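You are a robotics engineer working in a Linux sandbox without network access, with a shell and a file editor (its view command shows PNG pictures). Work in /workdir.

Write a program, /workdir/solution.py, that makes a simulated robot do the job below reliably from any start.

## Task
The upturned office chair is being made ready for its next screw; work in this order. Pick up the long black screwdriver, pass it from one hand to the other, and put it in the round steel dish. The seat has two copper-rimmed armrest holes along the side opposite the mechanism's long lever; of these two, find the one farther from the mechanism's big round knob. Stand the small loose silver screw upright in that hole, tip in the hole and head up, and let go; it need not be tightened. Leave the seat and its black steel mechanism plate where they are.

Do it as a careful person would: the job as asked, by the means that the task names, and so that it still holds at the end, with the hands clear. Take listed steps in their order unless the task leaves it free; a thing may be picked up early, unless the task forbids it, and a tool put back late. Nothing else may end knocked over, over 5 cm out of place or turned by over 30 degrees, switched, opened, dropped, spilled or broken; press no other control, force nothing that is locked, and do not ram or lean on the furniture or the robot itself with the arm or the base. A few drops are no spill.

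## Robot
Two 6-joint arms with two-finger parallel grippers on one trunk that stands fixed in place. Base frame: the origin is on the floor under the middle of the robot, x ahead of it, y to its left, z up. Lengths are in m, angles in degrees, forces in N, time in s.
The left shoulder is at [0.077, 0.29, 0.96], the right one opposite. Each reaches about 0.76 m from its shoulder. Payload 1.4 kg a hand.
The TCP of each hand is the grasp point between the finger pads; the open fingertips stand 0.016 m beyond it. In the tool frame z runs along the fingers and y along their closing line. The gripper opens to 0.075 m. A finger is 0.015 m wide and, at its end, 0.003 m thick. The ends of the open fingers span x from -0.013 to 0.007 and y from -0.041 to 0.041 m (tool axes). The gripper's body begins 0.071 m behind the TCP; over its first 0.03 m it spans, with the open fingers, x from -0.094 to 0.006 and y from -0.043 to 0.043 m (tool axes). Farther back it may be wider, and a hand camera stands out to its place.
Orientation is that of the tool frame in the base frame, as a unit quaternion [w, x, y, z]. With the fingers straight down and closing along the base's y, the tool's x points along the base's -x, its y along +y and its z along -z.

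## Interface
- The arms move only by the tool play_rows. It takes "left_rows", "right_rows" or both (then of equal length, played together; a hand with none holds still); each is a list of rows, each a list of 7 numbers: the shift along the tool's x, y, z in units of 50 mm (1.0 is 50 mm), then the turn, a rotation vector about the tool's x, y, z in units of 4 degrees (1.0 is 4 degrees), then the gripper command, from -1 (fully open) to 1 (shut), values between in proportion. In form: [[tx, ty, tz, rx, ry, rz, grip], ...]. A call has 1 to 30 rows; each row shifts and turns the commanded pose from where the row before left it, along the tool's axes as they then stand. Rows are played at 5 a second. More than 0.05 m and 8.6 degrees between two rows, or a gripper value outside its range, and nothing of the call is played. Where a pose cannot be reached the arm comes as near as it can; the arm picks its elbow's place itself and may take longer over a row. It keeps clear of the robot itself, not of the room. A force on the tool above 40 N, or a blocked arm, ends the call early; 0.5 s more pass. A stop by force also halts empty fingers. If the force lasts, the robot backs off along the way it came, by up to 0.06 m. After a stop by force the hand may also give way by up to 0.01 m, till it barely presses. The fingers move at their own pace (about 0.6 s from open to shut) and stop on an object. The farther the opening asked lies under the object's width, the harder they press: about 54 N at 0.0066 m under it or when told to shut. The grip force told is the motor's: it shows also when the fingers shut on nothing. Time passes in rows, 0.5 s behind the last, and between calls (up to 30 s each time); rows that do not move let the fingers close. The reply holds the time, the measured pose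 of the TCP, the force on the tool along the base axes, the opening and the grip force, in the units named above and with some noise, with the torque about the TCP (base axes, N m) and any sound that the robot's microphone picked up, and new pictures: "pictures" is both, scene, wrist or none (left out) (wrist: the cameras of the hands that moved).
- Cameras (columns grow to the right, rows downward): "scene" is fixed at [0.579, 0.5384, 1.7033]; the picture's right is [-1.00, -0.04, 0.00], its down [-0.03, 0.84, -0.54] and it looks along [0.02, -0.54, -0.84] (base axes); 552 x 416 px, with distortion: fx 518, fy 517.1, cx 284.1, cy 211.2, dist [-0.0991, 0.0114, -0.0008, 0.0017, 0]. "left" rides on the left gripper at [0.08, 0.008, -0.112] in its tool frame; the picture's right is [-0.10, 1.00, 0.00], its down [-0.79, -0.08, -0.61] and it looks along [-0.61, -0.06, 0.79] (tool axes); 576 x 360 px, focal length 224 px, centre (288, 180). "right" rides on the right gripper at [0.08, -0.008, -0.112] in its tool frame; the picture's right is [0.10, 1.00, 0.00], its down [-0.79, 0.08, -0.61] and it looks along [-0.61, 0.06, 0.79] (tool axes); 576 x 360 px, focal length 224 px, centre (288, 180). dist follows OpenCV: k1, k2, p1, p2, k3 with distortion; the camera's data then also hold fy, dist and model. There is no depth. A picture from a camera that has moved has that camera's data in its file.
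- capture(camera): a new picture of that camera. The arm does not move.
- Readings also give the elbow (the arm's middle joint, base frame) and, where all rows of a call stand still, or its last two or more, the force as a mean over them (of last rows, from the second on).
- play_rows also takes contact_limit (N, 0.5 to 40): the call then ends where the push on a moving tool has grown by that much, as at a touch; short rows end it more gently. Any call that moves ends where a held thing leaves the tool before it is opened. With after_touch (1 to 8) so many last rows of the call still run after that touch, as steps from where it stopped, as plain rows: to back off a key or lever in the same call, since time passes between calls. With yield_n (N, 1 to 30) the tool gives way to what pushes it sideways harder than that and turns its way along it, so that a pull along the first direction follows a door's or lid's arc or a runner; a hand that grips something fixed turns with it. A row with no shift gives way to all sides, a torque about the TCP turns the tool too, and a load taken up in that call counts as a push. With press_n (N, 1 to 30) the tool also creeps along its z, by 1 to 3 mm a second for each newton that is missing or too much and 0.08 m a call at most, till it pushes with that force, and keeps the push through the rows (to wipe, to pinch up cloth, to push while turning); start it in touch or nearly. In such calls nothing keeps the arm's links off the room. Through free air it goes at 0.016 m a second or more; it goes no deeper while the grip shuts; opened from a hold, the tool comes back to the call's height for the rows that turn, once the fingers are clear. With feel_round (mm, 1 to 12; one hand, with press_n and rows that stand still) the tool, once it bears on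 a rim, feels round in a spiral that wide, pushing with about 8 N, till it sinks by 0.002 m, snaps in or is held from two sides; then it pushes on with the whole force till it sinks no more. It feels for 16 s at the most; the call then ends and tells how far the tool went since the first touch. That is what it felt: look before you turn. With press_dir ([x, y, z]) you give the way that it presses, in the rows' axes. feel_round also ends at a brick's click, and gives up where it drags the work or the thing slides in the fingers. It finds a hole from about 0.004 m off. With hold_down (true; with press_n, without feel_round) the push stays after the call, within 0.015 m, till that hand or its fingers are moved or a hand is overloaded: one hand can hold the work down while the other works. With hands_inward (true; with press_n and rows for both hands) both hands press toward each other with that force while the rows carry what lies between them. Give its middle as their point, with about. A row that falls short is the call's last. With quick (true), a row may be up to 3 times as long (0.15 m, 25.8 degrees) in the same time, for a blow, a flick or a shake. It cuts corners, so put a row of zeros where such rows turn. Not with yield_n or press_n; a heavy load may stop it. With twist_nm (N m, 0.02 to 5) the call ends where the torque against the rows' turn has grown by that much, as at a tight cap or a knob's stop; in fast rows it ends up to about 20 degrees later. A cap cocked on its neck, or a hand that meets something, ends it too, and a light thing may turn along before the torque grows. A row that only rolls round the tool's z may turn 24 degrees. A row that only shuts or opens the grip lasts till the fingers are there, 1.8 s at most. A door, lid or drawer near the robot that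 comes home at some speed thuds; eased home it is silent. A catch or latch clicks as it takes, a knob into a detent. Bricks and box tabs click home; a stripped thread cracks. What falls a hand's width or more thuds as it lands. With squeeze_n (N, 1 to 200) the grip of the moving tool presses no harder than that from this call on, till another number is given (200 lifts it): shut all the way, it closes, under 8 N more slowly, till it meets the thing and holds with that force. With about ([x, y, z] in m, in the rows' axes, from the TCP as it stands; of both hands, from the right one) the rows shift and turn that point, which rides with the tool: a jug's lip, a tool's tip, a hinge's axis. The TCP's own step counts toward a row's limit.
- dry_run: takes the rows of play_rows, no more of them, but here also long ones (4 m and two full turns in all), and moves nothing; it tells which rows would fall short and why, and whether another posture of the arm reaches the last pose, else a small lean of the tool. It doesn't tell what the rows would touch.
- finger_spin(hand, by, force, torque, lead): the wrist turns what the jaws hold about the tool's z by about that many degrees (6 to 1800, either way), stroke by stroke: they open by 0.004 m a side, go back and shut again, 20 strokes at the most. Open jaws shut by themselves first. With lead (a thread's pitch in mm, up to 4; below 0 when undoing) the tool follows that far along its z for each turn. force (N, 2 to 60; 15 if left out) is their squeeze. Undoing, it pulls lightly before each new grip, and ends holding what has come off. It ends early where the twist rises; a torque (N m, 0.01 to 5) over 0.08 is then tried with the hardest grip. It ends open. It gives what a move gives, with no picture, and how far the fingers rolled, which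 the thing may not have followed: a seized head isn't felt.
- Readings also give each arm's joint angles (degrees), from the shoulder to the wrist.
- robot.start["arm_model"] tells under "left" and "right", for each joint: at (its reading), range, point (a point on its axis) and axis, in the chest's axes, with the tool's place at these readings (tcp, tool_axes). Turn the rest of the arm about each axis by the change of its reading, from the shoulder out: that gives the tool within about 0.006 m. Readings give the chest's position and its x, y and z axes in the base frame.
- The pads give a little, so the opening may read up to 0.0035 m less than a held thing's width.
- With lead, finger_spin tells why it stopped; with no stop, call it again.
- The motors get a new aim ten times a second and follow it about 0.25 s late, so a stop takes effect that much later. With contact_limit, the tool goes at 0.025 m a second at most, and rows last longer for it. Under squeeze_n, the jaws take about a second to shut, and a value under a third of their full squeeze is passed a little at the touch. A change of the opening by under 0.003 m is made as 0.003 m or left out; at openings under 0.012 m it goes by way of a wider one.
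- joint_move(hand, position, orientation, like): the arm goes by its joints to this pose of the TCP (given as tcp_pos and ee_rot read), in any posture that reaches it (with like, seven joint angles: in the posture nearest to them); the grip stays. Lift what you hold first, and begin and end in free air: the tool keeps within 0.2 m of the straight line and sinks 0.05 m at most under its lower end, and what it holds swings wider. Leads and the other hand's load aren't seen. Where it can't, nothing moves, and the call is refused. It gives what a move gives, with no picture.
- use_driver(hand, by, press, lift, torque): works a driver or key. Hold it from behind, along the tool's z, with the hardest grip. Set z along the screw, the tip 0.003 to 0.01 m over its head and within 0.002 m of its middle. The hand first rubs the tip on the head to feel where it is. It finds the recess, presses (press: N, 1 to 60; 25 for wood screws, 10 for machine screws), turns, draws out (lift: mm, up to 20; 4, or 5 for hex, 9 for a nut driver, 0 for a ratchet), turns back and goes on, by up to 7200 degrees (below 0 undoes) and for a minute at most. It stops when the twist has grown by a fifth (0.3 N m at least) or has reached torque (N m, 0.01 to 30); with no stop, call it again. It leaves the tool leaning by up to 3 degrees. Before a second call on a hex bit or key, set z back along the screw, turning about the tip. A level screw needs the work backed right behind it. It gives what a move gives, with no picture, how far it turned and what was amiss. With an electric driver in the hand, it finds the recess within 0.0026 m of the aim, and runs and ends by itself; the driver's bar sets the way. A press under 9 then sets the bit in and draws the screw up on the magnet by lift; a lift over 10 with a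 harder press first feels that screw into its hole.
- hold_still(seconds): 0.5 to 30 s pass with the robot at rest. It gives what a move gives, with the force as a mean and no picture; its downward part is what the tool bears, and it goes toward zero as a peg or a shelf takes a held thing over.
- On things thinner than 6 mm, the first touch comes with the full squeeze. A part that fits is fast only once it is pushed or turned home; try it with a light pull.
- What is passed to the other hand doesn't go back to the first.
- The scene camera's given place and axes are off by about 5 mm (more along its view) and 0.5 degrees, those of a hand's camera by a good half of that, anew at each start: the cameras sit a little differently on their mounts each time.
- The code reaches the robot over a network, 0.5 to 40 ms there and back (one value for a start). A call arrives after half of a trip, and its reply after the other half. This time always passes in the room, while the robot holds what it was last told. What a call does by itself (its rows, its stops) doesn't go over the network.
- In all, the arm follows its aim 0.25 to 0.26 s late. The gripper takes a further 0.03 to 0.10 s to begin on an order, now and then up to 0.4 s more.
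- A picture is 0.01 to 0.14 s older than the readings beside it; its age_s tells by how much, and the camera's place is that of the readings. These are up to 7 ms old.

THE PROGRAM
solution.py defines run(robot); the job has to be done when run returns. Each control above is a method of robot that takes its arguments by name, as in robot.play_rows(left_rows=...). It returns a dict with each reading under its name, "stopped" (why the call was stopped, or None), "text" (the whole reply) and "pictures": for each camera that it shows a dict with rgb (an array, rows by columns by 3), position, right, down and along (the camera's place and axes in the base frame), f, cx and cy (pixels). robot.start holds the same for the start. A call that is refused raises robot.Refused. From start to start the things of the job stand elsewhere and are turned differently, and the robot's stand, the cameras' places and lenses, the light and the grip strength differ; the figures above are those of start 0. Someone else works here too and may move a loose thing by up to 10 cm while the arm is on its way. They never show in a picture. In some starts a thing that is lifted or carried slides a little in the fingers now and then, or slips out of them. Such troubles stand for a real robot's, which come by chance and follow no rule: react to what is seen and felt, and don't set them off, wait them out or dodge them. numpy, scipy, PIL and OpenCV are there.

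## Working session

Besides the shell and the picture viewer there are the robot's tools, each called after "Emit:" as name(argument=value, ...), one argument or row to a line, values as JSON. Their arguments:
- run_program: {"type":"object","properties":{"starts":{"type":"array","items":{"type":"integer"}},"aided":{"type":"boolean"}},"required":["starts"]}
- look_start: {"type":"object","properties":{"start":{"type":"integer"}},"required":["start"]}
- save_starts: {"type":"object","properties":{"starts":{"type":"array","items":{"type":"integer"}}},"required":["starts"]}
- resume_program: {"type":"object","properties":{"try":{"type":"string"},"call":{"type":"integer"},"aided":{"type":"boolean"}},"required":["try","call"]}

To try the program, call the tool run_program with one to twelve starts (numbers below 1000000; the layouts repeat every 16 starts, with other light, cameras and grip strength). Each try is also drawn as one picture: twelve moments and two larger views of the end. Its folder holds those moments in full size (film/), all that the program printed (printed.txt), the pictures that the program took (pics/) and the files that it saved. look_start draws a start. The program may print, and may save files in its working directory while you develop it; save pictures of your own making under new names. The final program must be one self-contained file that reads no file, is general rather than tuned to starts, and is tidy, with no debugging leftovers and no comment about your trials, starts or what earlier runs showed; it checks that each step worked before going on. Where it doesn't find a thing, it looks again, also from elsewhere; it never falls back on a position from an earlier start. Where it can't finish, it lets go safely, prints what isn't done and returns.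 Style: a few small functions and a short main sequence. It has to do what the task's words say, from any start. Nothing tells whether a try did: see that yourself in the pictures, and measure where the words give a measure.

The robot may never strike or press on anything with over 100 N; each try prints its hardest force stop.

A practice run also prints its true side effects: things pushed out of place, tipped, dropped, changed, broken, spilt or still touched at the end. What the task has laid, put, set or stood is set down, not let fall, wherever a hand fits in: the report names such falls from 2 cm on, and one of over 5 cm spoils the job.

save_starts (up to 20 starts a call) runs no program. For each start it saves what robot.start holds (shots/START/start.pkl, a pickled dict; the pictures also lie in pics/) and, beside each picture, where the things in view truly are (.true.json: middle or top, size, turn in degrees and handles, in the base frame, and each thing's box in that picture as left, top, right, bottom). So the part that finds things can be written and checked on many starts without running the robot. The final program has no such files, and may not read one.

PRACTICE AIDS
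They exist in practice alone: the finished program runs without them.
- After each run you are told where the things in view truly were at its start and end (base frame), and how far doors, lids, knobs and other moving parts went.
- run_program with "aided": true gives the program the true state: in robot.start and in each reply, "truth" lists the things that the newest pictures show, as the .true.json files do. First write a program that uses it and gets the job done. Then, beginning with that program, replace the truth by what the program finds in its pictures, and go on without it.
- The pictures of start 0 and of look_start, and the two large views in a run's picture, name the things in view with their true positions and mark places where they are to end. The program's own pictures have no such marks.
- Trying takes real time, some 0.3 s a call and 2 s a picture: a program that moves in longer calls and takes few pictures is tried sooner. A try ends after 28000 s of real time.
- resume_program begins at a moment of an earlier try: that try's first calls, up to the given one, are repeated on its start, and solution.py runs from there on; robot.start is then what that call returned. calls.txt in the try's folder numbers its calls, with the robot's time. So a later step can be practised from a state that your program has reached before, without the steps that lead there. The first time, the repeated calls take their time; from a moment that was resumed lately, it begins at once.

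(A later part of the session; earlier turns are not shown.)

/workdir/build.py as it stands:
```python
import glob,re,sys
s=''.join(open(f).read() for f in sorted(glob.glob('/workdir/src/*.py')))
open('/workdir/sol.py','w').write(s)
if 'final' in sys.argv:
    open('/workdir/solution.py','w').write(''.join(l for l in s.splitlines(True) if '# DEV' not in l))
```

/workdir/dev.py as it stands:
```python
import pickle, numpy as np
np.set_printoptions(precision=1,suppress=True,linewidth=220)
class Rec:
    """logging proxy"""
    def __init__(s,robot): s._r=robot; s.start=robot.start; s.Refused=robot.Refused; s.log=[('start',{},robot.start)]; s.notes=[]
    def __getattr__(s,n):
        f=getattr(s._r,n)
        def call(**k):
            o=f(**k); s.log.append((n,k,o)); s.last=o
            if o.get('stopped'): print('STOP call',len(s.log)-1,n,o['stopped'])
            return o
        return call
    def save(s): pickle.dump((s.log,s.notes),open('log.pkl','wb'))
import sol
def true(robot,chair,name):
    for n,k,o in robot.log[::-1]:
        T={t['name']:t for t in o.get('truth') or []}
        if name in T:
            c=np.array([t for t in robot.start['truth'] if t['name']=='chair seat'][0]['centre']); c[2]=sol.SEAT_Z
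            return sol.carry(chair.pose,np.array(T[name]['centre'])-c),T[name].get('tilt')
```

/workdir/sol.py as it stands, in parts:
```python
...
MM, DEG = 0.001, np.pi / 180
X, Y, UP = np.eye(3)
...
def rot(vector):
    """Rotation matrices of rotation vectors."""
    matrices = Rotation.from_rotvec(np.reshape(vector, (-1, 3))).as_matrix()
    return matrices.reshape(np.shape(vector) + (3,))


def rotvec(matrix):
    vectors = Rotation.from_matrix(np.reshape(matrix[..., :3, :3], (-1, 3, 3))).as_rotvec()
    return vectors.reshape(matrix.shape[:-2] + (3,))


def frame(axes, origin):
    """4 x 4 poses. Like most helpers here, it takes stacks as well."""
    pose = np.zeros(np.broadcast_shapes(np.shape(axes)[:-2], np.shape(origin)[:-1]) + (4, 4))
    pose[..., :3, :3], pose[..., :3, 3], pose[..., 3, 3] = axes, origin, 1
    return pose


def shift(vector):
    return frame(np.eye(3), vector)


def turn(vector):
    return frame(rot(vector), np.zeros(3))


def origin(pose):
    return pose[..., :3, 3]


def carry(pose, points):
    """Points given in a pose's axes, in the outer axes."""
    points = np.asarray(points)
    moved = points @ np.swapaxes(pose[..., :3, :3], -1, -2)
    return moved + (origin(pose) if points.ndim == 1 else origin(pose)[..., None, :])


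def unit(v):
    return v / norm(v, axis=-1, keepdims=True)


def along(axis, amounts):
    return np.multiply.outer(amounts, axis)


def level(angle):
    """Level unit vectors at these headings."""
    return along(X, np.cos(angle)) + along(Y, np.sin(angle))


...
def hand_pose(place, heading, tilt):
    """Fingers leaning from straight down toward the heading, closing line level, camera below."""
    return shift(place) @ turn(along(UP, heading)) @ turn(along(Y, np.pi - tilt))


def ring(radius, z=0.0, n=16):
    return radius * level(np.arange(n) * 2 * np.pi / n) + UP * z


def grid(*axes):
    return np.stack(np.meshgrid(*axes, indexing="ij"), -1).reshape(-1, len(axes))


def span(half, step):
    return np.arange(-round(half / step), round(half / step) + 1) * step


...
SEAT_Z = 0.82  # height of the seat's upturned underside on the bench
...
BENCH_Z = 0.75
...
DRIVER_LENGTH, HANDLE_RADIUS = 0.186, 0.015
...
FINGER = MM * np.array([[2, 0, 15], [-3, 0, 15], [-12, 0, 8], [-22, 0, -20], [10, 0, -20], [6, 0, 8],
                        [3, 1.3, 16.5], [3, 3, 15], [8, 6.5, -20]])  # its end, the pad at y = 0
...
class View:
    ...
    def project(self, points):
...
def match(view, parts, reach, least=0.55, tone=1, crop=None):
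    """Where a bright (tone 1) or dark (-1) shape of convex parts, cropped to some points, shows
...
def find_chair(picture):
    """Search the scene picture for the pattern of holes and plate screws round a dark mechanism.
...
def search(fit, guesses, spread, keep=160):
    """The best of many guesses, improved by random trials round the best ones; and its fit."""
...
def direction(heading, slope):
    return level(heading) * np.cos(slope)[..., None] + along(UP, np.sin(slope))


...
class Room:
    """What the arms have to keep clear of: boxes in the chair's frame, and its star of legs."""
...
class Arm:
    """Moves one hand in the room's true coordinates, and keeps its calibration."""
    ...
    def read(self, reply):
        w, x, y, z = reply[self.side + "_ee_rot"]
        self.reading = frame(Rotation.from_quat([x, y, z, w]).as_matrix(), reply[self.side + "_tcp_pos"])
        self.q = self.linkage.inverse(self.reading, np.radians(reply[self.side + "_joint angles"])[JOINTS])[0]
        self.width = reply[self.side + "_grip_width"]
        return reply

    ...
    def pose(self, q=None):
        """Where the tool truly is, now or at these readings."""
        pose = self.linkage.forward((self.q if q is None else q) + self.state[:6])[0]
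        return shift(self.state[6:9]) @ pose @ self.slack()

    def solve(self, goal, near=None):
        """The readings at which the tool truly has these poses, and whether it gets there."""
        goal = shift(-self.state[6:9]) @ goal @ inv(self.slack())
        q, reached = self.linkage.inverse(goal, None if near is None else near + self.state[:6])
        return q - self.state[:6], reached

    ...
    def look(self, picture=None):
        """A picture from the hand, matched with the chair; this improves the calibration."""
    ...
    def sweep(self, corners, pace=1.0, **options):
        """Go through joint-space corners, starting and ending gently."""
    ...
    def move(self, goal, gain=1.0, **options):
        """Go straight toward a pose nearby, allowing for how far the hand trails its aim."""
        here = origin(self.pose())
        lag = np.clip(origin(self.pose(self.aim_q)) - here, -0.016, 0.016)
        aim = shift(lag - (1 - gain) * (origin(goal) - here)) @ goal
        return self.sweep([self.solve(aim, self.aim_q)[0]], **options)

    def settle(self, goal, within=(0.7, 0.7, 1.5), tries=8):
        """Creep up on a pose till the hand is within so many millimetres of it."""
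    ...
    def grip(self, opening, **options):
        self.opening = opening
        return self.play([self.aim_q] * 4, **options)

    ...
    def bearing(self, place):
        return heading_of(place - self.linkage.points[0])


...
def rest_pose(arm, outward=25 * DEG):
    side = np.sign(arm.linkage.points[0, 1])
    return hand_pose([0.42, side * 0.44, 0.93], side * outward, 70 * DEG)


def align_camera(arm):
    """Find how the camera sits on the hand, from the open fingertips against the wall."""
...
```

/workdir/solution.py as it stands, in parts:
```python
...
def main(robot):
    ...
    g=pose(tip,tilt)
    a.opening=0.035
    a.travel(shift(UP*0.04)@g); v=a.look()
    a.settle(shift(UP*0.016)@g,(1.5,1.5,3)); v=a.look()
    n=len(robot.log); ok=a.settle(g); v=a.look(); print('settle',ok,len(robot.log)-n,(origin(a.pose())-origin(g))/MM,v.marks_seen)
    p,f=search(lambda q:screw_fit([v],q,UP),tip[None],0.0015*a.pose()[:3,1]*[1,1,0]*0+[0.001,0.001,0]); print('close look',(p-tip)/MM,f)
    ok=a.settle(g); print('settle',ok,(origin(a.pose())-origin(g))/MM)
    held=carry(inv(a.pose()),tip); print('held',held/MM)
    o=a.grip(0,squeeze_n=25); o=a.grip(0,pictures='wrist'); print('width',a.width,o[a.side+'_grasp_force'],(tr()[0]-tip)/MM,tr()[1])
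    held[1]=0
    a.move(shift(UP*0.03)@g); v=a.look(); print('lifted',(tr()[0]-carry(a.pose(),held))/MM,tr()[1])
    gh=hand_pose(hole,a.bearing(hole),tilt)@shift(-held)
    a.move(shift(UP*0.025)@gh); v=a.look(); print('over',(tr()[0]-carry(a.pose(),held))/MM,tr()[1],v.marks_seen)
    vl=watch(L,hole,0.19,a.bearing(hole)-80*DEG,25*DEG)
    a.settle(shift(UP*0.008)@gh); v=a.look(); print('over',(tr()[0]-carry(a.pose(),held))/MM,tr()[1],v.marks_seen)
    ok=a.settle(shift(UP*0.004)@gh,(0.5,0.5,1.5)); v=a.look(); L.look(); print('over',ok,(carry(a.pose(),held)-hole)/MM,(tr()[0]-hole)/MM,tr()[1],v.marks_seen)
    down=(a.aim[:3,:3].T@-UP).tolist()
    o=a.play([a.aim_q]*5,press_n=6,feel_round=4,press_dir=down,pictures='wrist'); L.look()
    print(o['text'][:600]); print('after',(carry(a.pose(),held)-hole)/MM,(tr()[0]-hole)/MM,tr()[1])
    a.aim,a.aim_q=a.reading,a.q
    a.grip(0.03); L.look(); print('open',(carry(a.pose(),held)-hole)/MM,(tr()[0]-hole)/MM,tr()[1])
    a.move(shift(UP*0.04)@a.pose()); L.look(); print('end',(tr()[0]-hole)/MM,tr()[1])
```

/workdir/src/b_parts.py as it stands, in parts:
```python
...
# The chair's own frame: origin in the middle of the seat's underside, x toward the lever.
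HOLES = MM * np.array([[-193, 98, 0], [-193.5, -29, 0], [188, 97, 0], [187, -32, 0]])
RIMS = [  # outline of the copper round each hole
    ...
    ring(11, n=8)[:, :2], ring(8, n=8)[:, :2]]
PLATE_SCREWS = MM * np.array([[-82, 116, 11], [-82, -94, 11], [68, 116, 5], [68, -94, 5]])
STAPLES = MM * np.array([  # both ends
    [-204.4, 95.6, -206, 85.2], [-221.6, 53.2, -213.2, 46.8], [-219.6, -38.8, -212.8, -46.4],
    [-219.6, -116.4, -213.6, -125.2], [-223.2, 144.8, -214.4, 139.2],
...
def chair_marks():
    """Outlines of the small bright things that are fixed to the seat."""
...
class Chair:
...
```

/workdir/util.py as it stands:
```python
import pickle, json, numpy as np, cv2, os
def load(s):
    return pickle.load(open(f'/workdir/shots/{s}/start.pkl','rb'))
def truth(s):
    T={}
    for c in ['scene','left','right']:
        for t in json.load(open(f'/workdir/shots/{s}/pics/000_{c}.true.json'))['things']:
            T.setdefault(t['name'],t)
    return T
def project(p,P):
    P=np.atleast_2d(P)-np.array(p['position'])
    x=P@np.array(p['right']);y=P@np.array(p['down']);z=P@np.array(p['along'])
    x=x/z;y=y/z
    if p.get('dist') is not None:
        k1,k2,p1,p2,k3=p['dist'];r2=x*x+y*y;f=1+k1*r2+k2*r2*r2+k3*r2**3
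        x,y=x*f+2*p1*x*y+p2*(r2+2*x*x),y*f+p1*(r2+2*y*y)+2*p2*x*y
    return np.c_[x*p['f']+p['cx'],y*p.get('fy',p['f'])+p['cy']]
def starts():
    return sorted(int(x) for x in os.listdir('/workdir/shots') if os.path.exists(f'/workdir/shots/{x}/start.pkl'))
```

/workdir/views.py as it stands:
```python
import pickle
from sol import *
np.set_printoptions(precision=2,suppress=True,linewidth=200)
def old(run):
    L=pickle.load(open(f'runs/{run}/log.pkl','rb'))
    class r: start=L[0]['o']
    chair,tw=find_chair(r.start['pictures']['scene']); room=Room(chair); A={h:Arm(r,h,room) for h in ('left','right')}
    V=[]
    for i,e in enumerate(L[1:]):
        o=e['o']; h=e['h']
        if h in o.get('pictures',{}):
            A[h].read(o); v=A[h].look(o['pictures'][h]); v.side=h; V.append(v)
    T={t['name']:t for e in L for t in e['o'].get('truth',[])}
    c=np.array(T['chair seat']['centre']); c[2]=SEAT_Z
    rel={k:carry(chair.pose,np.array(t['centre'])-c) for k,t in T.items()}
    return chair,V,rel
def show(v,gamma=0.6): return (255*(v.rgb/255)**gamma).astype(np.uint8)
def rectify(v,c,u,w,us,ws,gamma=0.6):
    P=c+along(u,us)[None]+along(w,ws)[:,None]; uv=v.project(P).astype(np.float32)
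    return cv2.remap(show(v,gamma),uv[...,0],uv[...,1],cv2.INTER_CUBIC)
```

View /workdir/viz/m.png

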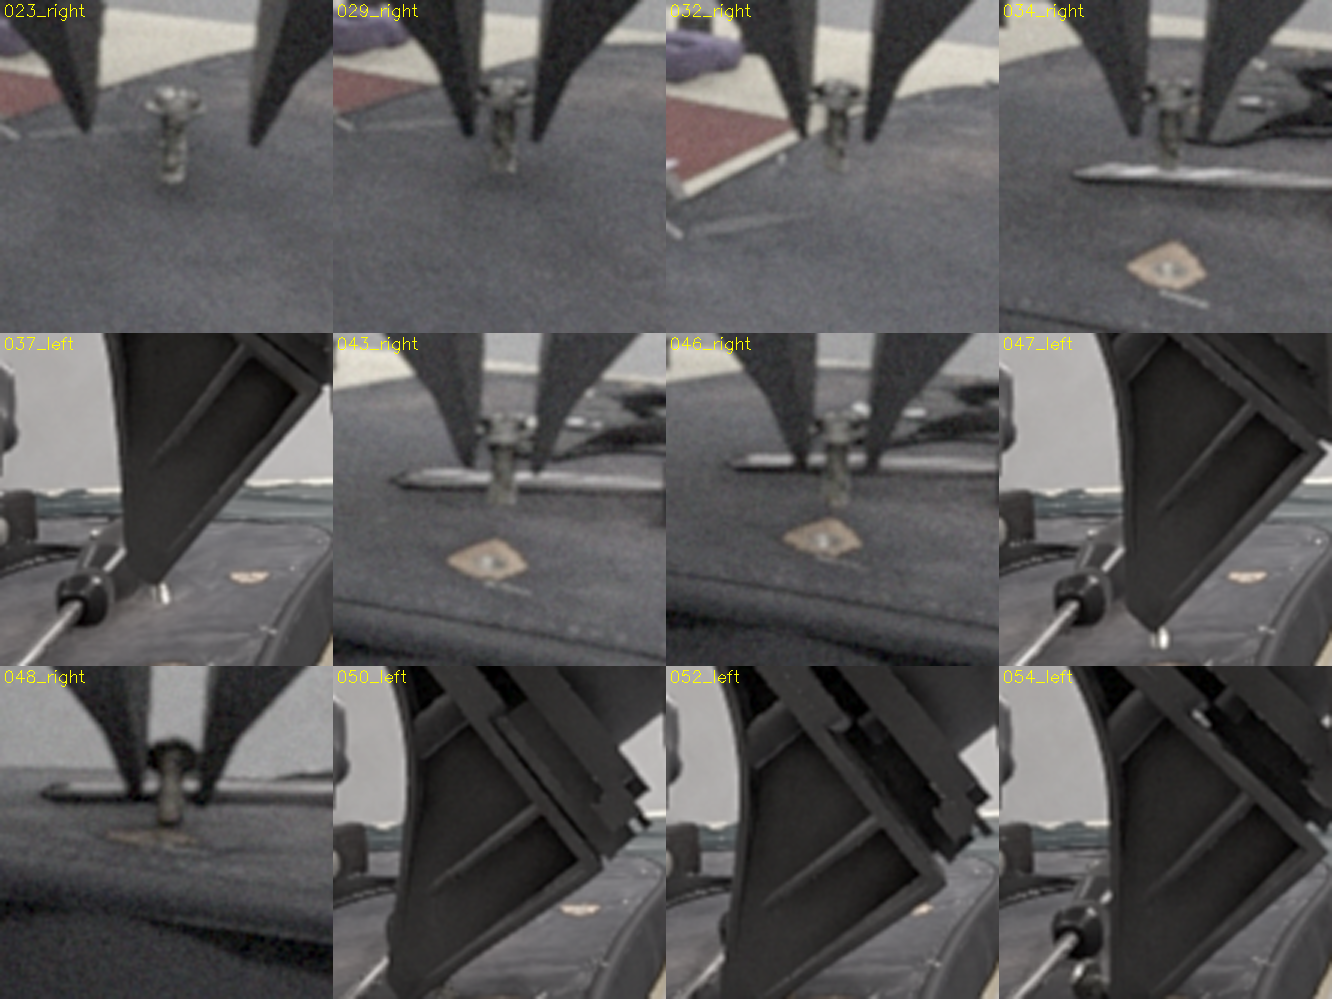

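```bash
cd /workdir; cat >> views.py <<'EOF'
def new(run):
    import glob
    log,notes=pickle.load(open(glob.glob(f'runs/{run}*/log.pkl')[0],'rb'))
    class r: start=log[0][2]
    chair,tw=find_chair(r.start['pictures']['scene']); room=Room(chair); A={h:Arm(r,h,room) for h in ('left','right')}
    V=[];c=np.array([t for t in r.start.get('truth') or [dict(name='chair seat',centre=origin(chair.pose))] if t['name']=='chair seat'][0]['centre']); c[2]=SEAT_Z
    done=set()
    for i,(n,k,o) in enumerate(log[1:],1):
        for h,a in A.items():
            if h+'_ee_rot' in o: a.read(o)
            if h in (o.get('pictures') or {}) and h+'_ee_rot' in o:
                if h not in done:
                    done.add(h); a.travel=lambda g:None; a.picture=lambda:o['pictures'][h]; align_camera(a); continue
                v=a.look(o['pictures'][h]); v.side=h; v.call=i; v.hand=a.pose(); v.width=a.width
                v.rel={t['name']:carry(chair.pose,np.array(t['centre'])-c) for t in o.get('truth') or []}; V.append(v)
    return chair,V,A,log
EOF
cat > ba4.py <<'EOF'
from views import *
from scipy.optimize import least_squares
import sys
obs=[];cams=[];extra=[]
def add(chair,V,screw):
    for v in V:
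        if v.marks_seen<6: continue
        idx,seen,_=v.chosen; k=len(cams); cams.append(inv(chair.pose)@frame(v.axes,v.pos))
        obs.extend((k,i,*s) for i,s in zip(idx,seen))
        if screw is not None:
            t=screw*[1,1,0]+UP*SEAT_Z
            if norm(t-v.pos)<0.3:
                f=match(v,[t+MM*np.r_[ring(3,0),ring(3,16)],t+MM*np.r_[ring(6.6,16),ring(6.6,17),ring(4.5,20),ring(2,21)]],5,0.7)
                if f: extra.append((k,*carry(inv(chair.pose),t+UP*0.013),*(v.project(t+UP*0.013)+f[0][1])))
for run in ('003_start4','003_start11'):
    chair,V,rel=old(run); add(chair,V,rel['loose screw'])
for run in sys.argv[1:]:
    chair,V,A,log=new(run); add(chair,V,None)
obs=np.array(obs);cams=np.array(cams);extra=np.array(extra); M0=np.array([m.mean(0) for m in chair_marks()]); n=len(M0)
ki,mi=obs[:,0].astype(int),obs[:,1].astype(int); ke=extra[:,0].astype(int)
print(len(cams),len(obs),len(extra))
def proj(C,P,f): 
    l=np.einsum('nji,nj->ni',C[:,:3,:3],P-origin(C)); return l[:,:2]/l[:,2:]*223.5*f+[287.5,179.5]
def res(x,free=True):
    M=M0+x[:3*n].reshape(n,3)*MM*free; t=x[3*n+1:].reshape(-1,6); C=cams@frame(rot(t[:,:3]*DEG),t[:,3:]*MM); f=1+x[3*n]*0.01
    w=np.where((mi>=4)&(mi<8),0.9,0.5)[:,None]
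    return np.r_[((proj(C[ki],M[mi],f)-obs[:,2:])/w).ravel(),((proj(C[ke],extra[:,1:4],f)-extra[:,4:])/0.8).ravel(),x[:3*n]/np.tile([1.5,1.5,3],n),x[3*n]/0.05,(t/[1,1,1,4,4,4]).ravel()]
x0=np.zeros(3*n+1+6*len(cams))
for free in (False,True):
    r=least_squares(res,x0,args=(free,),loss='soft_l1'); e=res(r.x,free); print(free,'rms',np.sqrt((e[:2*len(obs)]**2).mean())*0.5,np.sqrt((e[2*len(obs):2*len(obs)+2*len(extra)]**2).mean())*0.8,r.x[3*n])
sd=np.sqrt(np.diag(inv(r.jac.T@r.jac)))
for i in range(n): print(i,(M0[i]/MM).round(1),r.x[3*i:3*i+3].round(1),sd[3*i:3*i+3].round(1),(mi==i).sum())
EOF
time python3 ba4.py 009
```

```text
right mount [-1.48  0.6  -4.82] [0.97, 0.96]
left mount [-0.87 -0.15 -1.24] [0.99, 0.96]
39 343 11
False rms 0.5202872312901577 1.019230625619267 0.012682264705022433
True rms 0.2891586296301 0.6524562857538017 0.0017640263366663761
0 [-191.9   97.6    0. ] [-0.2  0.4  0.1] [0.3 0.3 0.3] 33
1 [-191.3  -28.1    0. ] [-0.3  0.  -0.8] [0.4 0.4 0.5] 29
2 [188.  97.   0.] [-1.7 -0.6  0. ] [1.2 0.7 0.9] 20
3 [187. -32.   0.] [ 0.   0.  -1.7] [1.3 1.1 1.2] 6
4 [-82.  116.   11.3] [0.1 0.1 0.5] [0.4 0.4 0.4] 34
5 [-82.  -94.   11.3] [-0.3  0.1  0.2] [0.7 0.7 0.8] 22
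6 [ 68.  116.    5.3] [0.  0.1 0.8] [0.7 0.5 0.7] 33
7 [ 68.  -94.    5.3] [-0.3 -0.6  2.1] [1.3 1.1 1.4] 6
8 [-205.2   90.4    0.1] [-0.2  0.2  0.3] [0.3 0.3 0.3] 19
9 [-217.4   50.     0.1] [ 0.5  1.4 -0.1] [0.3 0.4 0.4] 18
10 [-216.2  -42.6    0.1] [ 0.  -0.3 -0. ] [0.5 0.5 0.6] 9
11 [-216.6 -120.8    0.1] [ 0.9 -0.4 -0.9] [0.7 0.8 0.9] 7
12 [-218.8  142.     0.1] [0.5 1.8 0.3] [0.3 0.3 0.3] 27
13 [-208.4  199.6    0.1] [-0.4  1.2  0.2] [0.3 0.3 0.3] 25
14 [-140.6  237.6    0.1] [-1.1  0.8  0.6] [0.4 0.4 0.4] 16
15 [-103.6  244.2    0.1] [-1.5  0.8  0.6] [0.5 0.4 0.5] 18
16 [-31.9 248.    0.1] [-1.2  1.1  0.7] [0.7 0.5 0.6] 12
17 [  2.5 249.8   0.1] [-1.3  1.   0.6] [0.8 0.5 0.7] 5
18 [ 40.  245.4   0.1] [0.2 1.2 0.3] [1.3 0.7 0.9] 4
real	0m4.318s
user	0m4.831s
sys	0m0.293s
```

```bash
cd /workdir; python3 - <<'EOF'
import numpy as np,re
s=open('/workdir/src/b_parts.py').read()
d={8:(-0.2,0.2),9:(0.5,1.4),10:(0,-0.3),11:(0.9,-0.4),12:(0.5,1.8),13:(-0.4,1.2),14:(-1.1,0.8),15:(-1.5,0.8),16:(-1.2,1.1),17:(-1.3,1.0),18:(0.2,1.2)}
import sys; sys.path.insert(0,'/workdir'); import sol
S=sol.STAPLES*1000
for i in range(11): S[i]+=np.tile(np.array(d[8+i])-[-0.2,0.4],2)
rows=['['+', '.join('%g'%round(x,1) for x in r)+']' for r in S]
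txt='STAPLES = MM * np.array([  # both ends\n'+',\n'.join('    '+', '.join(rows[i:i+3]) for i in range(0,11,3))+'])\n'
s=re.sub(r'STAPLES = .*?\]\]\)\n',txt,s,flags=re.S,count=1)
s=s.replace('[[-193, 98, 0], [-193.5, -29, 0], [188, 97, 0], [187, -32, 0]]','[[-193.3, 98, 0], [-193.9, -29.4, -0.6], [186.5, 96, 0], [187, -32.4, -1]]')
s=s.replace('[[-82, 116, 11], [-82, -94, 11], [68, 116, 5], [68, -94, 5]]','[[-82, 115.8, 11.3], [-82.3, -94.2, 11.3], [68, 115.8, 5.5], [67.7, -94.5, 6]]')
open('/workdir/src/b_parts.py','w').write(s)
EOF
python3 build.py; cat > t6.py <<'EOF'
from views import *
chair,V,A,log=new('009'); ims=[]
for v in V[3:12]:
    c=v.rel.get('loose screw'); im=show(v,0.7); im=cv2.resize(im,None,fx=4,fy=4,interpolation=cv2.INTER_CUBIC)
    P=lambda p:tuple(np.int32((v.project(p)+.5)*4))
    if c is not None:
        for z in (-0.0103,0.0063): cv2.circle(im,P(c+UP*z),3,(255,0,0),-1)
        print(v.call,v.side,v.marks_seen,v.chosen[0],'in hand',carry(inv(v.hand),c)/MM,'sd',np.sqrt(np.diag(v.after))[3:]/MM)
    for m in chair.marks: cv2.circle(im,P(m.mean(0)),3,(0,255,0),-1)
    if v.call in (20,30,35): ims.append(im[300:760][::-1,::-1][:,300:2000])
cv2.imwrite('viz/a.png',np.vstack(ims)[:,:,::-1])
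EOF
python3 t6.py
```

```text
right mount [-1.48  0.6  -4.82] [0.97, 0.96]
left mount [-0.87 -0.15 -1.24] [0.99, 0.96]
13 right 5 [4, 6, 15, 14, 16] in hand [13.9   0.11 23.96] sd [0.52 0.5  0.37]
17 right 5 [4, 13, 14, 15, 6] in hand [ 3.08  0.03 14.14] sd [0.35 0.37 0.31]
22 right 5 [4, 6, 13, 14, 15] in hand [ 0.63  0.82 12.14] sd [0.32 0.34 0.27]
24 right 4 [4, 6, 15, 14] in hand [ 1.7   0.79 11.91] sd [0.49 0.48 0.4 ]
26 right 7 [0, 12, 13, 1, 9, 5, 15] in hand [ 1.78  0.56 11.71] sd [0.27 0.2  0.18]
28 left 7 [0, 1, 4, 6, 8, 12, 5] in hand [-5.37  3.38 92.21] sd [0.47 1.   0.62]
33 right 6 [0, 1, 12, 13, 9, 5] in hand [ 1.27 -0.12 11.72] sd [0.26 0.18 0.17]
36 right 7 [0, 12, 1, 13, 9, 5, 15] in hand [ 1.25 -0.17 11.99] sd [0.22 0.16 0.15]
37 left 8 [4, 1, 0, 6, 8, 12, 9, 5] in hand [  5.87   4.38 103.64] sd [0.36 0.77 0.49]Traceback (most recent call last):
  File "/workdir/t6.py", line 11, in <module>
    cv2.imwrite('viz/a.png',np.vstack(ims)[:,:,::-1])
                            ~~~~~~~~~^^^^^
    return _nx.concatenate(arrs, 0, dtype=dtype, casting=casting)
           ~~~~~~~~~~~~~~~^^^^^^^^^^^^^^^^^^^^^^^^^^^^^^^^^^^^^^^
ValueError: need at least one array to concatenate
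```

```bash
cd /workdir; python3 - <<'EOF'
s=open('solution.py').read()
s=s.replace("o=a.grip(0,squeeze_n=25); o=a.grip(0,pictures='wrist')","o=a.grip(0,squeeze_n=10); o=a.grip(0,squeeze_n=200,pictures='wrist')")
i=s.index("    a.settle(shift(UP*0.008)@gh)")
s=s[:i]+'''    H=[]
    for z in (0.012,0.008):
        a.settle(shift(UP*z)@gh); v=a.look(); H.append(carry(inv(a.pose()),tr()[0]-UP*0.0103))
    print('held',held/MM,np.array(H)/MM); held=np.mean(H,0); gh=hand_pose(hole,a.bearing(hole),tilt)@shift(-held)
    F=rot(UP*a.bearing(hole))
    at=lambda:((carry(a.pose(),held)-hole)@F/MM).round(1).tolist()
    for off in [(0,0),(-1,0),(0,1),(0,-1),(1,0),(-2.5,0),(0,2),(0,-2),(2,0),(-4,0)]:
        g=shift(F@np.r_[off,0]*MM)@gh
        a.sweep([a.solve(shift(UP*0.018)@g,a.aim_q)[0]])
        a.settle(shift(UP*0.003)@g,(0.4,0.4,1.5)); out=[at()]; t0=a.pose()
        for k in range(6):
            a.sweep([a.solve(shift(-UP*0.002)@a.pose(a.aim_q),a.aim_q)[0]]); out.append(at())
        L.look(); print(off,out,'rot',rotvec(a.pose()@inv(t0))@F/DEG,'Fz',robot.last[a.side+'_ft_force'][2],'true',(tr()[0]-hole)@F/MM,tr()[1])
        a.move(shift(UP*0.01)@a.pose())
'''
open('solution.py','w').write(s)
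EOF
```

```text
(no output)
```

Emit:
run_program(
  starts=[2],
  aided=true,
)

```text
start 2: the program ran to its end; ended at 236 s after 187 calls; force stops 0; side effects: screw is still touched; picture: runs/010_start2/film.png
truly, at the start (base frame, m): black screwdriver middle [0.651, -0.23, 0.831], turned -84.0 degrees; screw dish middle [0.726, 0.078, 0.772], turned 82.0 degrees; loose screw middle [0.679, -0.084, 0.83], turned -67.0 degrees; chair seat middle [0.793, -0.28, 0.788], turned -90.0 degrees; chair mechanism middle [0.786, -0.269, 0.84], turned -90.0 degrees; castor socket middle [0.438, -0.216, 1.229], turned to -0.0 degrees (shut 0.0, open 360.0)
truly, at the end (base frame, m): black screwdriver middle [0.651, -0.23, 0.831], turned -84.0 degrees; screw dish middle [0.726, 0.078, 0.772], turned 82.0 degrees; loose screw middle [0.599, -0.182, 0.83], turned -65.0 degrees; chair seat middle [0.793, -0.28, 0.788], turned -90.0 degrees; chair mechanism middle [0.786, -0.269, 0.84], turned -90.0 degrees; leverless-side knobless-end plate screw middle [0.711, -0.164, 0.824], turned 90.0 degrees; tilt housing middle [0.785, -0.288, 0.877], turned to -0.0 degrees (shut 0.0, open 12.0); leverless-side knob-end plate screw middle [0.711, -0.374, 0.824], turned 90.0 degrees; tilt lock middle [0.836, -0.262, 0.852], slid to 0.0 (shut 0.0, open 0.012); tilt tension knob middle [0.783, -0.347, 0.912], turned to 720.0 degrees (shut 0.0, open 1800.0); lever-side knobless-end plate screw middle [0.861, -0.164, 0.818], turned -91.0 degrees; gas lift middle [0.783, -0.261, 1.113], slid to 0.0699 (shut 0.0, open 0.1); castor socket middle [0.438, -0.216, 1.229], turned to -0.0 degrees (shut 0.0, open 360.0); star base middle [0.783, -0.261,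 1.191], turned to 40.0 degrees (shut 0.0, open 360.0); castor socket middle [0.72, 0.081, 1.229], turned to -0.0 degrees (shut 0.0, open 360.0); height lever middle [1.007, -0.288, 0.852], turned to -0.0 degrees (shut 0.0, open 7.0)
truly, parts that move: castor socket turns from 0 (shut) to 360 (open) degrees: -0 at the start, -0 to -0 on the way, -0 at the end; tilt tension knob turns from 0 (shut) to 1800 (open) degrees: 720 at the start, 720 to 720 on the way, 720 at the end; tilt housing turns from 0 (shut) to 12 (open) degrees: -0 at the start, -0 to -0 on the way, -0 at the end; gas lift slides from 0 (shut) to 100 (open) mm: 70 at the start, 69.9 to 70 on the way, 69.9 at the end; tilt lock slides from 0 (shut) to 12 (open) mm: 0 at the start, 0 to 0 on the way, 0 at the end; castor socket turns from 0 (shut) to 360 (open) degrees: -0 at the start, -0 to -0 on the way, -0 at the end; castor socket turns from 0 (shut) to 360 (open) degrees: -0 at the start, -0 to -0 on the way, -0 at the end; star base turns from 0 (shut) to 360 (open) degrees: 40 at the start, 40 to 40 on the way, 40 at the end
right mount [-1.5  0.6 -4.8] [0.97, 0.96]
left mount [-0.9 -0.1 -1.3] [0.99, 0.96]
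marks 12 5
screw [ 0.7 -1.4  0. ] 0.97077274
tilt 46.0 -0.007881527444961539
settle True 3 [-0.9  0.   1.3] 5
close look [-2.3 -0.4  0. ] 0.7234454
settle True [-0.5 -0.2  1.4]
held [11.6 -0.1 21.9]
width 0.0117 50.8 [-0.7  0.4 10. ] 1
lifted [-2.3  0.1 10.9] 2
over [-2.   0.  10.8] 2 7
held [11.6  0.  21.9] [[12.9  0.6 19.5]
 [13.2  0.7 20. ]]
(0, 0) [[-0.5, -0.4, 1.4], [-0.3, -0.4, 1.6], [0.2, -0.1, 1.3], [0.6, 0.2, -0.0], [1.6, 0.1, -0.4], [2.2, -0.2, -0.6], [4.1, 0.1, -0.6]] rot [ 0.  -1.3 -0. ] Fz 2.7 true [ 4.2 -0.9 10. ] 1
(-1, 0) [[-0.7, -0.2, 3.3], [-1.0, -0.1, 1.7], [-0.5, -0.1, 0.0], [-0.3, 0.5, -1.9], [-0.3, 0.8, -3.5], [-0.6, 0.5, -5.4], [-0.5, 0.7, -5.5]] rot [ 0.1 -0.1  0. ] Fz 3.5 true [-0.7  0.1  6. ] 0
(0, 1) [[0.2, 1.3, 2.2], [0.7, 1.5, 1.9], [0.8, 1.4, 0.6], [1.3, 1.3, -0.5], [2.4, 1.6, -0.5], [3.6, 1.5, -0.5], [5.3, 1.3, -0.4]] rot [-0.  -1.4 -0. ] Fz 4.2 true [ 5.4 -0.1 10. ] 2
(0, -1) [[-0.7, -0.9, 1.2], [-0.4, -0.8, 1.1], [-0.5, -1.0, -0.2], [0.4, -1.1, -0.4], [2.1, -1.7, -0.7], [3.4, -0.3, -0.7], [4.7, -0.9, -0.8]] rot [-0.  -1.4 -0. ] Fz 3.6 true [ 5.2 -1.1 11. ] 3
(1, 0) [[0.6, 0.2, 2.3], [0.2, -0.1, 0.3], [0.9, -0.3, 0.1], [2.5, 0.1, -0.5], [3.6, -0.1, -0.6], [4.6, 0.3, -0.7], [6.4, 0.5, -0.6]] rot [-0.  -1.1  0.1] Fz 2.9 true [ 7.1 -1.5 10. ] 2
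(-2.5, 0) [[-2.7, 0.0, 3.5], [-2.4, -0.1, 3.3], [-2.6, 0.2, 2.6], [-1.5, 0.2, 2.0], [-1.0, 0.1, 0.3], [-0.8, 0.5, -2.3], [-1.1, 1.1, -4.4]] rot [ 0.2 -0.5  0.1] Fz 1.4 true [-0.7  0.1  7. ] 2
(0, 2) [[0.0, 2.4, 4.0], [0.7, 2.1, 4.3], [1.5, 2.6, 3.0], [1.2, 2.1, 1.7], [1.5, 2.2, -0.3], [2.7, 2.4, -0.5], [3.9, 2.9, -0.2]] rot [ 0.1 -1.1  0.1] Fz 3.3 true [ 4.6  1.1 10. ] 2
(0, -2) [[-0.4, -2.4, 2.8], [-0.4, -2.3, 0.9], [-0.2, -1.8, -0.3], [1.4, -2.0, -0.2], [2.6, -2.2, -0.3], [3.8, -1.7, -0.4], [5.0, -1.9, -0.8]] rot [ 0.1 -1.1  0.1] Fz 3.0 true [ 6.  -2.3 10. ] 2
(2, 0) [[2.0, 0.1, 3.2], [2.5, -0.6, 3.1], [2.1, -0.5, 2.1], [3.2, -0.5, 0.6], [4.0, -0.3, -0.2], [4.7, -0.5, -0.5], [6.0, -0.2, -0.3]] rot [ 0.  -1.1 -0. ] Fz 3.8 true [ 7.4 -0.5 10. ] 1
(-4, 0) [[-4.5, -0.0, 3.3], [-4.1, 0.1, 3.1], [-3.3, 0.2, 3.5], [-2.8, 0.1, 3.6], [-1.8, 0.6, 3.3], [-1.5, 0.6, 1.5], [-1.4, 1.0, -0.1]] rot [ 0.  -0.9  0.1] Fz 1.6 true [-0.7  0.1 10. ] 0
```

```bash
cd /workdir; cat > src/g_driver.py <<'EOF'

# ---------------------------------------------------------------- the screwdriver

HANDLE_GRIP, SHAFT_GRIP = 0.045, 0.152  # where the two hands hold it, from the butt
DRIVER_BALLS = MM * np.array([[15, 15], [45, 15], [75, 13], [100, 10], [130, 4], [158, 4], [183, 4]])


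def driver_frame(butt, axis):
    """The screwdriver's pose: x from the butt to the tip, y level."""
    side = unit(np.cross(UP, axis))
    return frame(np.stack([axis, side, np.cross(axis, side)], -1), butt)


def grip_on_driver(station, lean, depth):
    """A tool pose in the screwdriver's frame: from above, the camera toward the tip, the fingers
    leaning toward the butt and reaching so far past the axis."""
    return hand_pose(X * station, np.pi, lean) @ shift(along(UP, depth - 0.016) + X * 0.002)


def plan_pick(arm, driver, opening):
    """The most upright grip round the handle that the arm reaches, fingertips just off the top."""
    spin, lean = grid(span(45 * DEG, 2.5 * DEG), span(40 * DEG, 5 * DEG)).T
    floor = carry(driver, X * HANDLE_GRIP)[2] - HANDLE_RADIUS + 0.002
    tips = np.r_[(FINGER + Y * opening / 2), (FINGER + Y * opening / 2) * [1, -1, 1]]
    poses = driver @ turn(along(X, spin)) @ grip_on_driver(HANDLE_GRIP, lean, 0.012)
    back = np.clip((floor - carry(poses, tips)[..., 2].min(-1)) / -poses[:, 2, 2], 0, 0.008)
    poses = poses @ shift(along(UP, -back))
    merit = np.minimum(arm.ease(poses), arm.ease(shift(UP * 0.04) @ poses))
    merit -= (spin / (40 * DEG)) ** 2 + (lean / (60 * DEG)) ** 2
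    print("pick spin %.0f lean %.0f back %.1f merit %.2f" % (spin[merit.argmax()] / DEG, lean[merit.argmax()] / DEG, back[merit.argmax()] / MM, merit.max()))  # DEV
    return inv(driver) @ poses[merit.argmax()]


def resting_in_dish(dish, heading):
    """The screwdriver's pose with its handle on the dish's floor and its shaft over the rim."""
    return driver_frame(dish + UP * 0.0155 - 0.053 * level(heading), direction(heading, np.array(13.3 * DEG)))


def plan_laying(arm, dish, grips):
    """The best of some grips and of the headings in the dish: (grip, heading, merit)."""
    headings = arm.bearing(dish) + np.pi + span(50 * DEG, 5 * DEG)
    poses = resting_in_dish(dish, headings)[:, None] @ grips
    merit = np.minimum(arm.ease(poses, ["dish"]), arm.ease(shift(UP * 0.05) @ poses))
    merit = merit - ((headings[:, None] - arm.bearing(dish) - np.pi) / (100 * DEG)) ** 2
    i, j = np.unravel_index(merit.argmax(), merit.shape)
    return grips[j], headings[i], merit[i, j]


def plan_handover(giver, held, taker, grip):
    """Poses of both hands on the screwdriver, as low over the seat as they can have them."""
    def poses(g):
        axis = direction(g[..., 3], g[..., 4])
        driver = driver_frame(g[..., :3] - 0.06 * axis, axis)
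        return driver @ turn(along(X, g[..., 5])) @ held, driver @ turn(along(X, g[..., 6])) @ grip

    def merit(g):
        giving, taking = poses(g)
        giver_q = giver.solve(giving)[0]
        ease = giver.ease(giving, other_q=taker.q) + taker.ease(taking, other_q=giver_q)
        local = carry(inv(giver.room.chair.pose), g[:, :3])
        outside = np.maximum(np.abs(local[:, :2]) - [0.17, 0.2], 0).max(1)
        low = np.maximum(0.045 - local[:, 2], 0)
        return (ease - (outside / 0.06) ** 2 - (local[:, 2] / 0.15) ** 2 - (low / 0.01) ** 2
                - (g[:, 4] / (25 * DEG)) ** 2 - (g[:, 6] / (60 * DEG)) ** 2)

    spread = np.r_[0.07, 0.1, 0.03, DEG * np.array([30, 10, 35, 15])]
    middle = np.r_[carry(giver.room.chair.pose, [-0.2, 0.15, 0.08]), DEG * np.array([130, 0, -40, 0])]
    guesses = middle + spread * np.random.default_rng(0).normal(size=(1200, 7))
    best, value = search(merit, guesses, spread / 3, 40)
    print("handover", carry(inv(giver.room.chair.pose), best[:3]).round(3).tolist(), (best[3:] / DEG).round(), "%.2f" % value)  # DEV
    return poses(best)

EOF
python3 build.py; cat > t7.py <<'EOF'
from views import *
from util import load,truth
import time
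for s in [0,1,2,3,4,5,6,7,8,25,10,11,28,13,14,15]:
    st=load(s); T=truth(s); c=T['chair seat']['centre']; chair=Chair(c[0],c[1],0); room=Room(chair)
    class r: start=st
    L,R=Arm(r,'left',room),Arm(r,'right',room); L.other,R.other=R,L
    for a in (L,R): a.q=a.solve(rest_pose(a))[0]
    dish=np.r_[T['screw dish']['centre'][:2],BENCH_Z]; room.add('dish',dish+np.r_[ring(0.07),ring(0.07,0.043)])
    u=direction(np.array(96*DEG),np.array(-5.3*DEG)); D=driver_frame(carry(chair.pose,[-0.142,0.05,0.011])-0.093*u,u)
    print('---',s,c[:2]); t=time.time()
    held=plan_pick(R,D,0.046)
    leans=np.arange(40,76,2.5)*DEG; grips=grip_on_driver(SHAFT_GRIP,leans,0.004)
    g,h,m=plan_laying(L,dish,grips); print('lay lean %.0f dh %.0f merit %.2f'%(np.arccos(-g[2,2])/DEG,(h-L.bearing(dish)-np.pi)/DEG,m),end=' ')
    a,b=plan_handover(R,held,L,g); print('  q',R.solve(a)[0].__truediv__(DEG).round(),L.solve(b)[0].__truediv__(DEG).round(),'t %.1f'%(time.time()-t))
EOF
python3 t7.py
```

```text
--- 0 [0.793, -0.18]
pick spin -25 lean 0 back 8.0 merit -0.45
lay lean 40 dh 0 merit -0.00 handover [-0.158, 0.178, 0.045] [115.   0. -34.  -1.] -0.09
  q [ 21.  49.  87. -15.  87.  89.] [ 16.  54.  54.  43.  62. -42.] t 1.1
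--- 1 [0.793, -0.23]
pick spin -25 lean 0 back 8.0 merit -0.39
lay lean 43 dh 0 merit -0.00 handover [-0.148, 0.197, 0.045] [152.   0. -42.   1.] -0.09
  q [10. 69. 53.  3. 43. 63.] [30. 43. 77. 17. 91.  2.] t 1.1
--- 2 [0.793, -0.28]
pick spin -25 lean 0 back 8.0 merit -0.39
lay lean 48 dh 0 merit -0.00 handover [-0.165, 0.177, 0.045] [139.   0. -33.  -0.] -0.09
  q [ 5. 53. 77.  0. 54. 63.] [33. 46. 76. 11. 84. -6.] t 1.1
--- 3 [0.793, -0.28]
pick spin -25 lean 0 back 8.0 merit -0.39
lay lean 40 dh 0 merit -0.00 handover [-0.142, 0.195, 0.045] [143.   0. -42.   0.] -0.09
  q [ 5. 61. 69. -8. 47. 67.] [32. 54. 57. 30. 86. -4.] t 1.1
--- 4 [0.743, -0.13]
pick spin -18 lean -15 back 5.6 merit -0.26
lay lean 40 dh 0 merit -0.00 handover [-0.154, 0.15, 0.045] [115.   0. -16.   0.] -0.09
  q [21. 56. 59. 32. 73. 87.] [ 15.  41.  77.  34.  60. -43.] t 1.0
--- 5 [0.843, -0.23]
pick spin -35 lean 5 back 8.0 merit -0.79
lay lean 50 dh 0 merit -0.00 handover [-0.156, 0.196, 0.045] [130.   0. -30.  -1.] -0.09
  q [ 14.  61.  69. -13.  71.  78.] [ 20.  52.  65.  17.  68. -21.] t 1.1
--- 6 [0.743, -0.33]
pick spin -20 lean -15 back 6.6 merit -0.31
lay lean 40 dh 0 merit -0.00 handover [-0.165, 0.166, 0.045] [133.   0. -31.   0.] -0.09
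  q [-3. 52. 74. 25. 44. 49.] [40. 51. 62. 27. 86. -5.] t 1.1
--- 7 [0.743, -0.28]
pick spin -18 lean -15 back 5.6 merit -0.27
lay lean 40 dh 0 merit -0.00 handover [-0.158, 0.194, 0.045] [124.   0. -48.  -0.] -0.09
  q [  6.  47.  99. -24.  51.  75.] [ 29.  44.  75.  25.  73. -21.] t 1.1
--- 8 [0.743, -0.18]
pick spin -15 lean -15 back 4.6 merit -0.26
lay lean 40 dh 0 merit -0.00 handover [-0.16, 0.168, 0.045] [141.   0. -40.   1.] -0.09
  q [13. 60. 63. 17. 46. 61.] [27. 32. 95. 14. 82. -8.] t 1.0
--- 25 [0.743, -0.18]
pick spin -15 lean -15 back 4.6 merit -0.26
lay lean 40 dh 0 merit -0.00 handover [-0.137, 0.17, 0.045] [123.  -0. -31.   0.] -0.09
  q [16. 56. 66. 17. 64. 77.] [ 20.  42.  78.  27.  67. -30.] t 1.1
--- 10 [0.793, -0.23]
pick spin -25 lean 0 back 8.0 merit -0.39
lay lean 40 dh 0 merit -0.00 handover [-0.169, 0.133, 0.045] [145.  -0. -25.  -0.] -0.09
  q [ 6. 58. 61. 23. 55. 54.] [35. 49. 66. 25. 90. -0.] t 1.0
--- 11 [0.743, -0.23]
pick spin -18 lean -15 back 5.6 merit -0.27
lay lean 40 dh 0 merit -0.00 handover [-0.151, 0.167, 0.045] [112.   0. -23.  -0.] -0.09
  q [12. 45. 82. 15. 69. 83.] [ 23.  50.  63.  37.  63. -38.] t 1.0
--- 28 [0.743, -0.28]
pick spin -18 lean -15 back 5.6 merit -0.27
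lay lean 40 dh 0 merit -0.00 handover [-0.152, 0.146, 0.045] [117.   0. -55.  -0.] -0.09
  q [  1.  48. 107. -44.  50.  80.] [ 32.  55.  54.  36.  71. -25.] t 1.1
--- 13 [0.843, -0.13]
pick spin -40 lean 0 back 8.0 merit -1.00
lay lean 63 dh 0 merit -0.00 handover [-0.161, 0.169, 0.045] [139.   0. -34.   1.] -0.09
  q [ 17.  74.  51. -17.  60.  81.] [ 14.  40.  98. -17.  66. -13.] t 1.1
--- 14 [0.743, -0.23]
pick spin -18 lean -15 back 5.6 merit -0.26
lay lean 45 dh 0 merit -0.00 handover [-0.14, 0.178, 0.045] [131.  -0. -31.  -0.] -0.09
  q [10. 57. 63. 23. 54. 65.] [ 27.  38.  87.  12.  75. -16.] t 1.1
--- 15 [0.793, -0.33]
pick spin -22 lean 15 back 8.0 merit -0.39
lay lean 40 dh 0 merit -0.00 handover [-0.17, 0.184, 0.045] [136.   0. -29.   0.] -0.09
  q [ 5. 42. 93. -6. 73. 66.] [36. 59. 47. 35. 85. -6.] t 1.0
```

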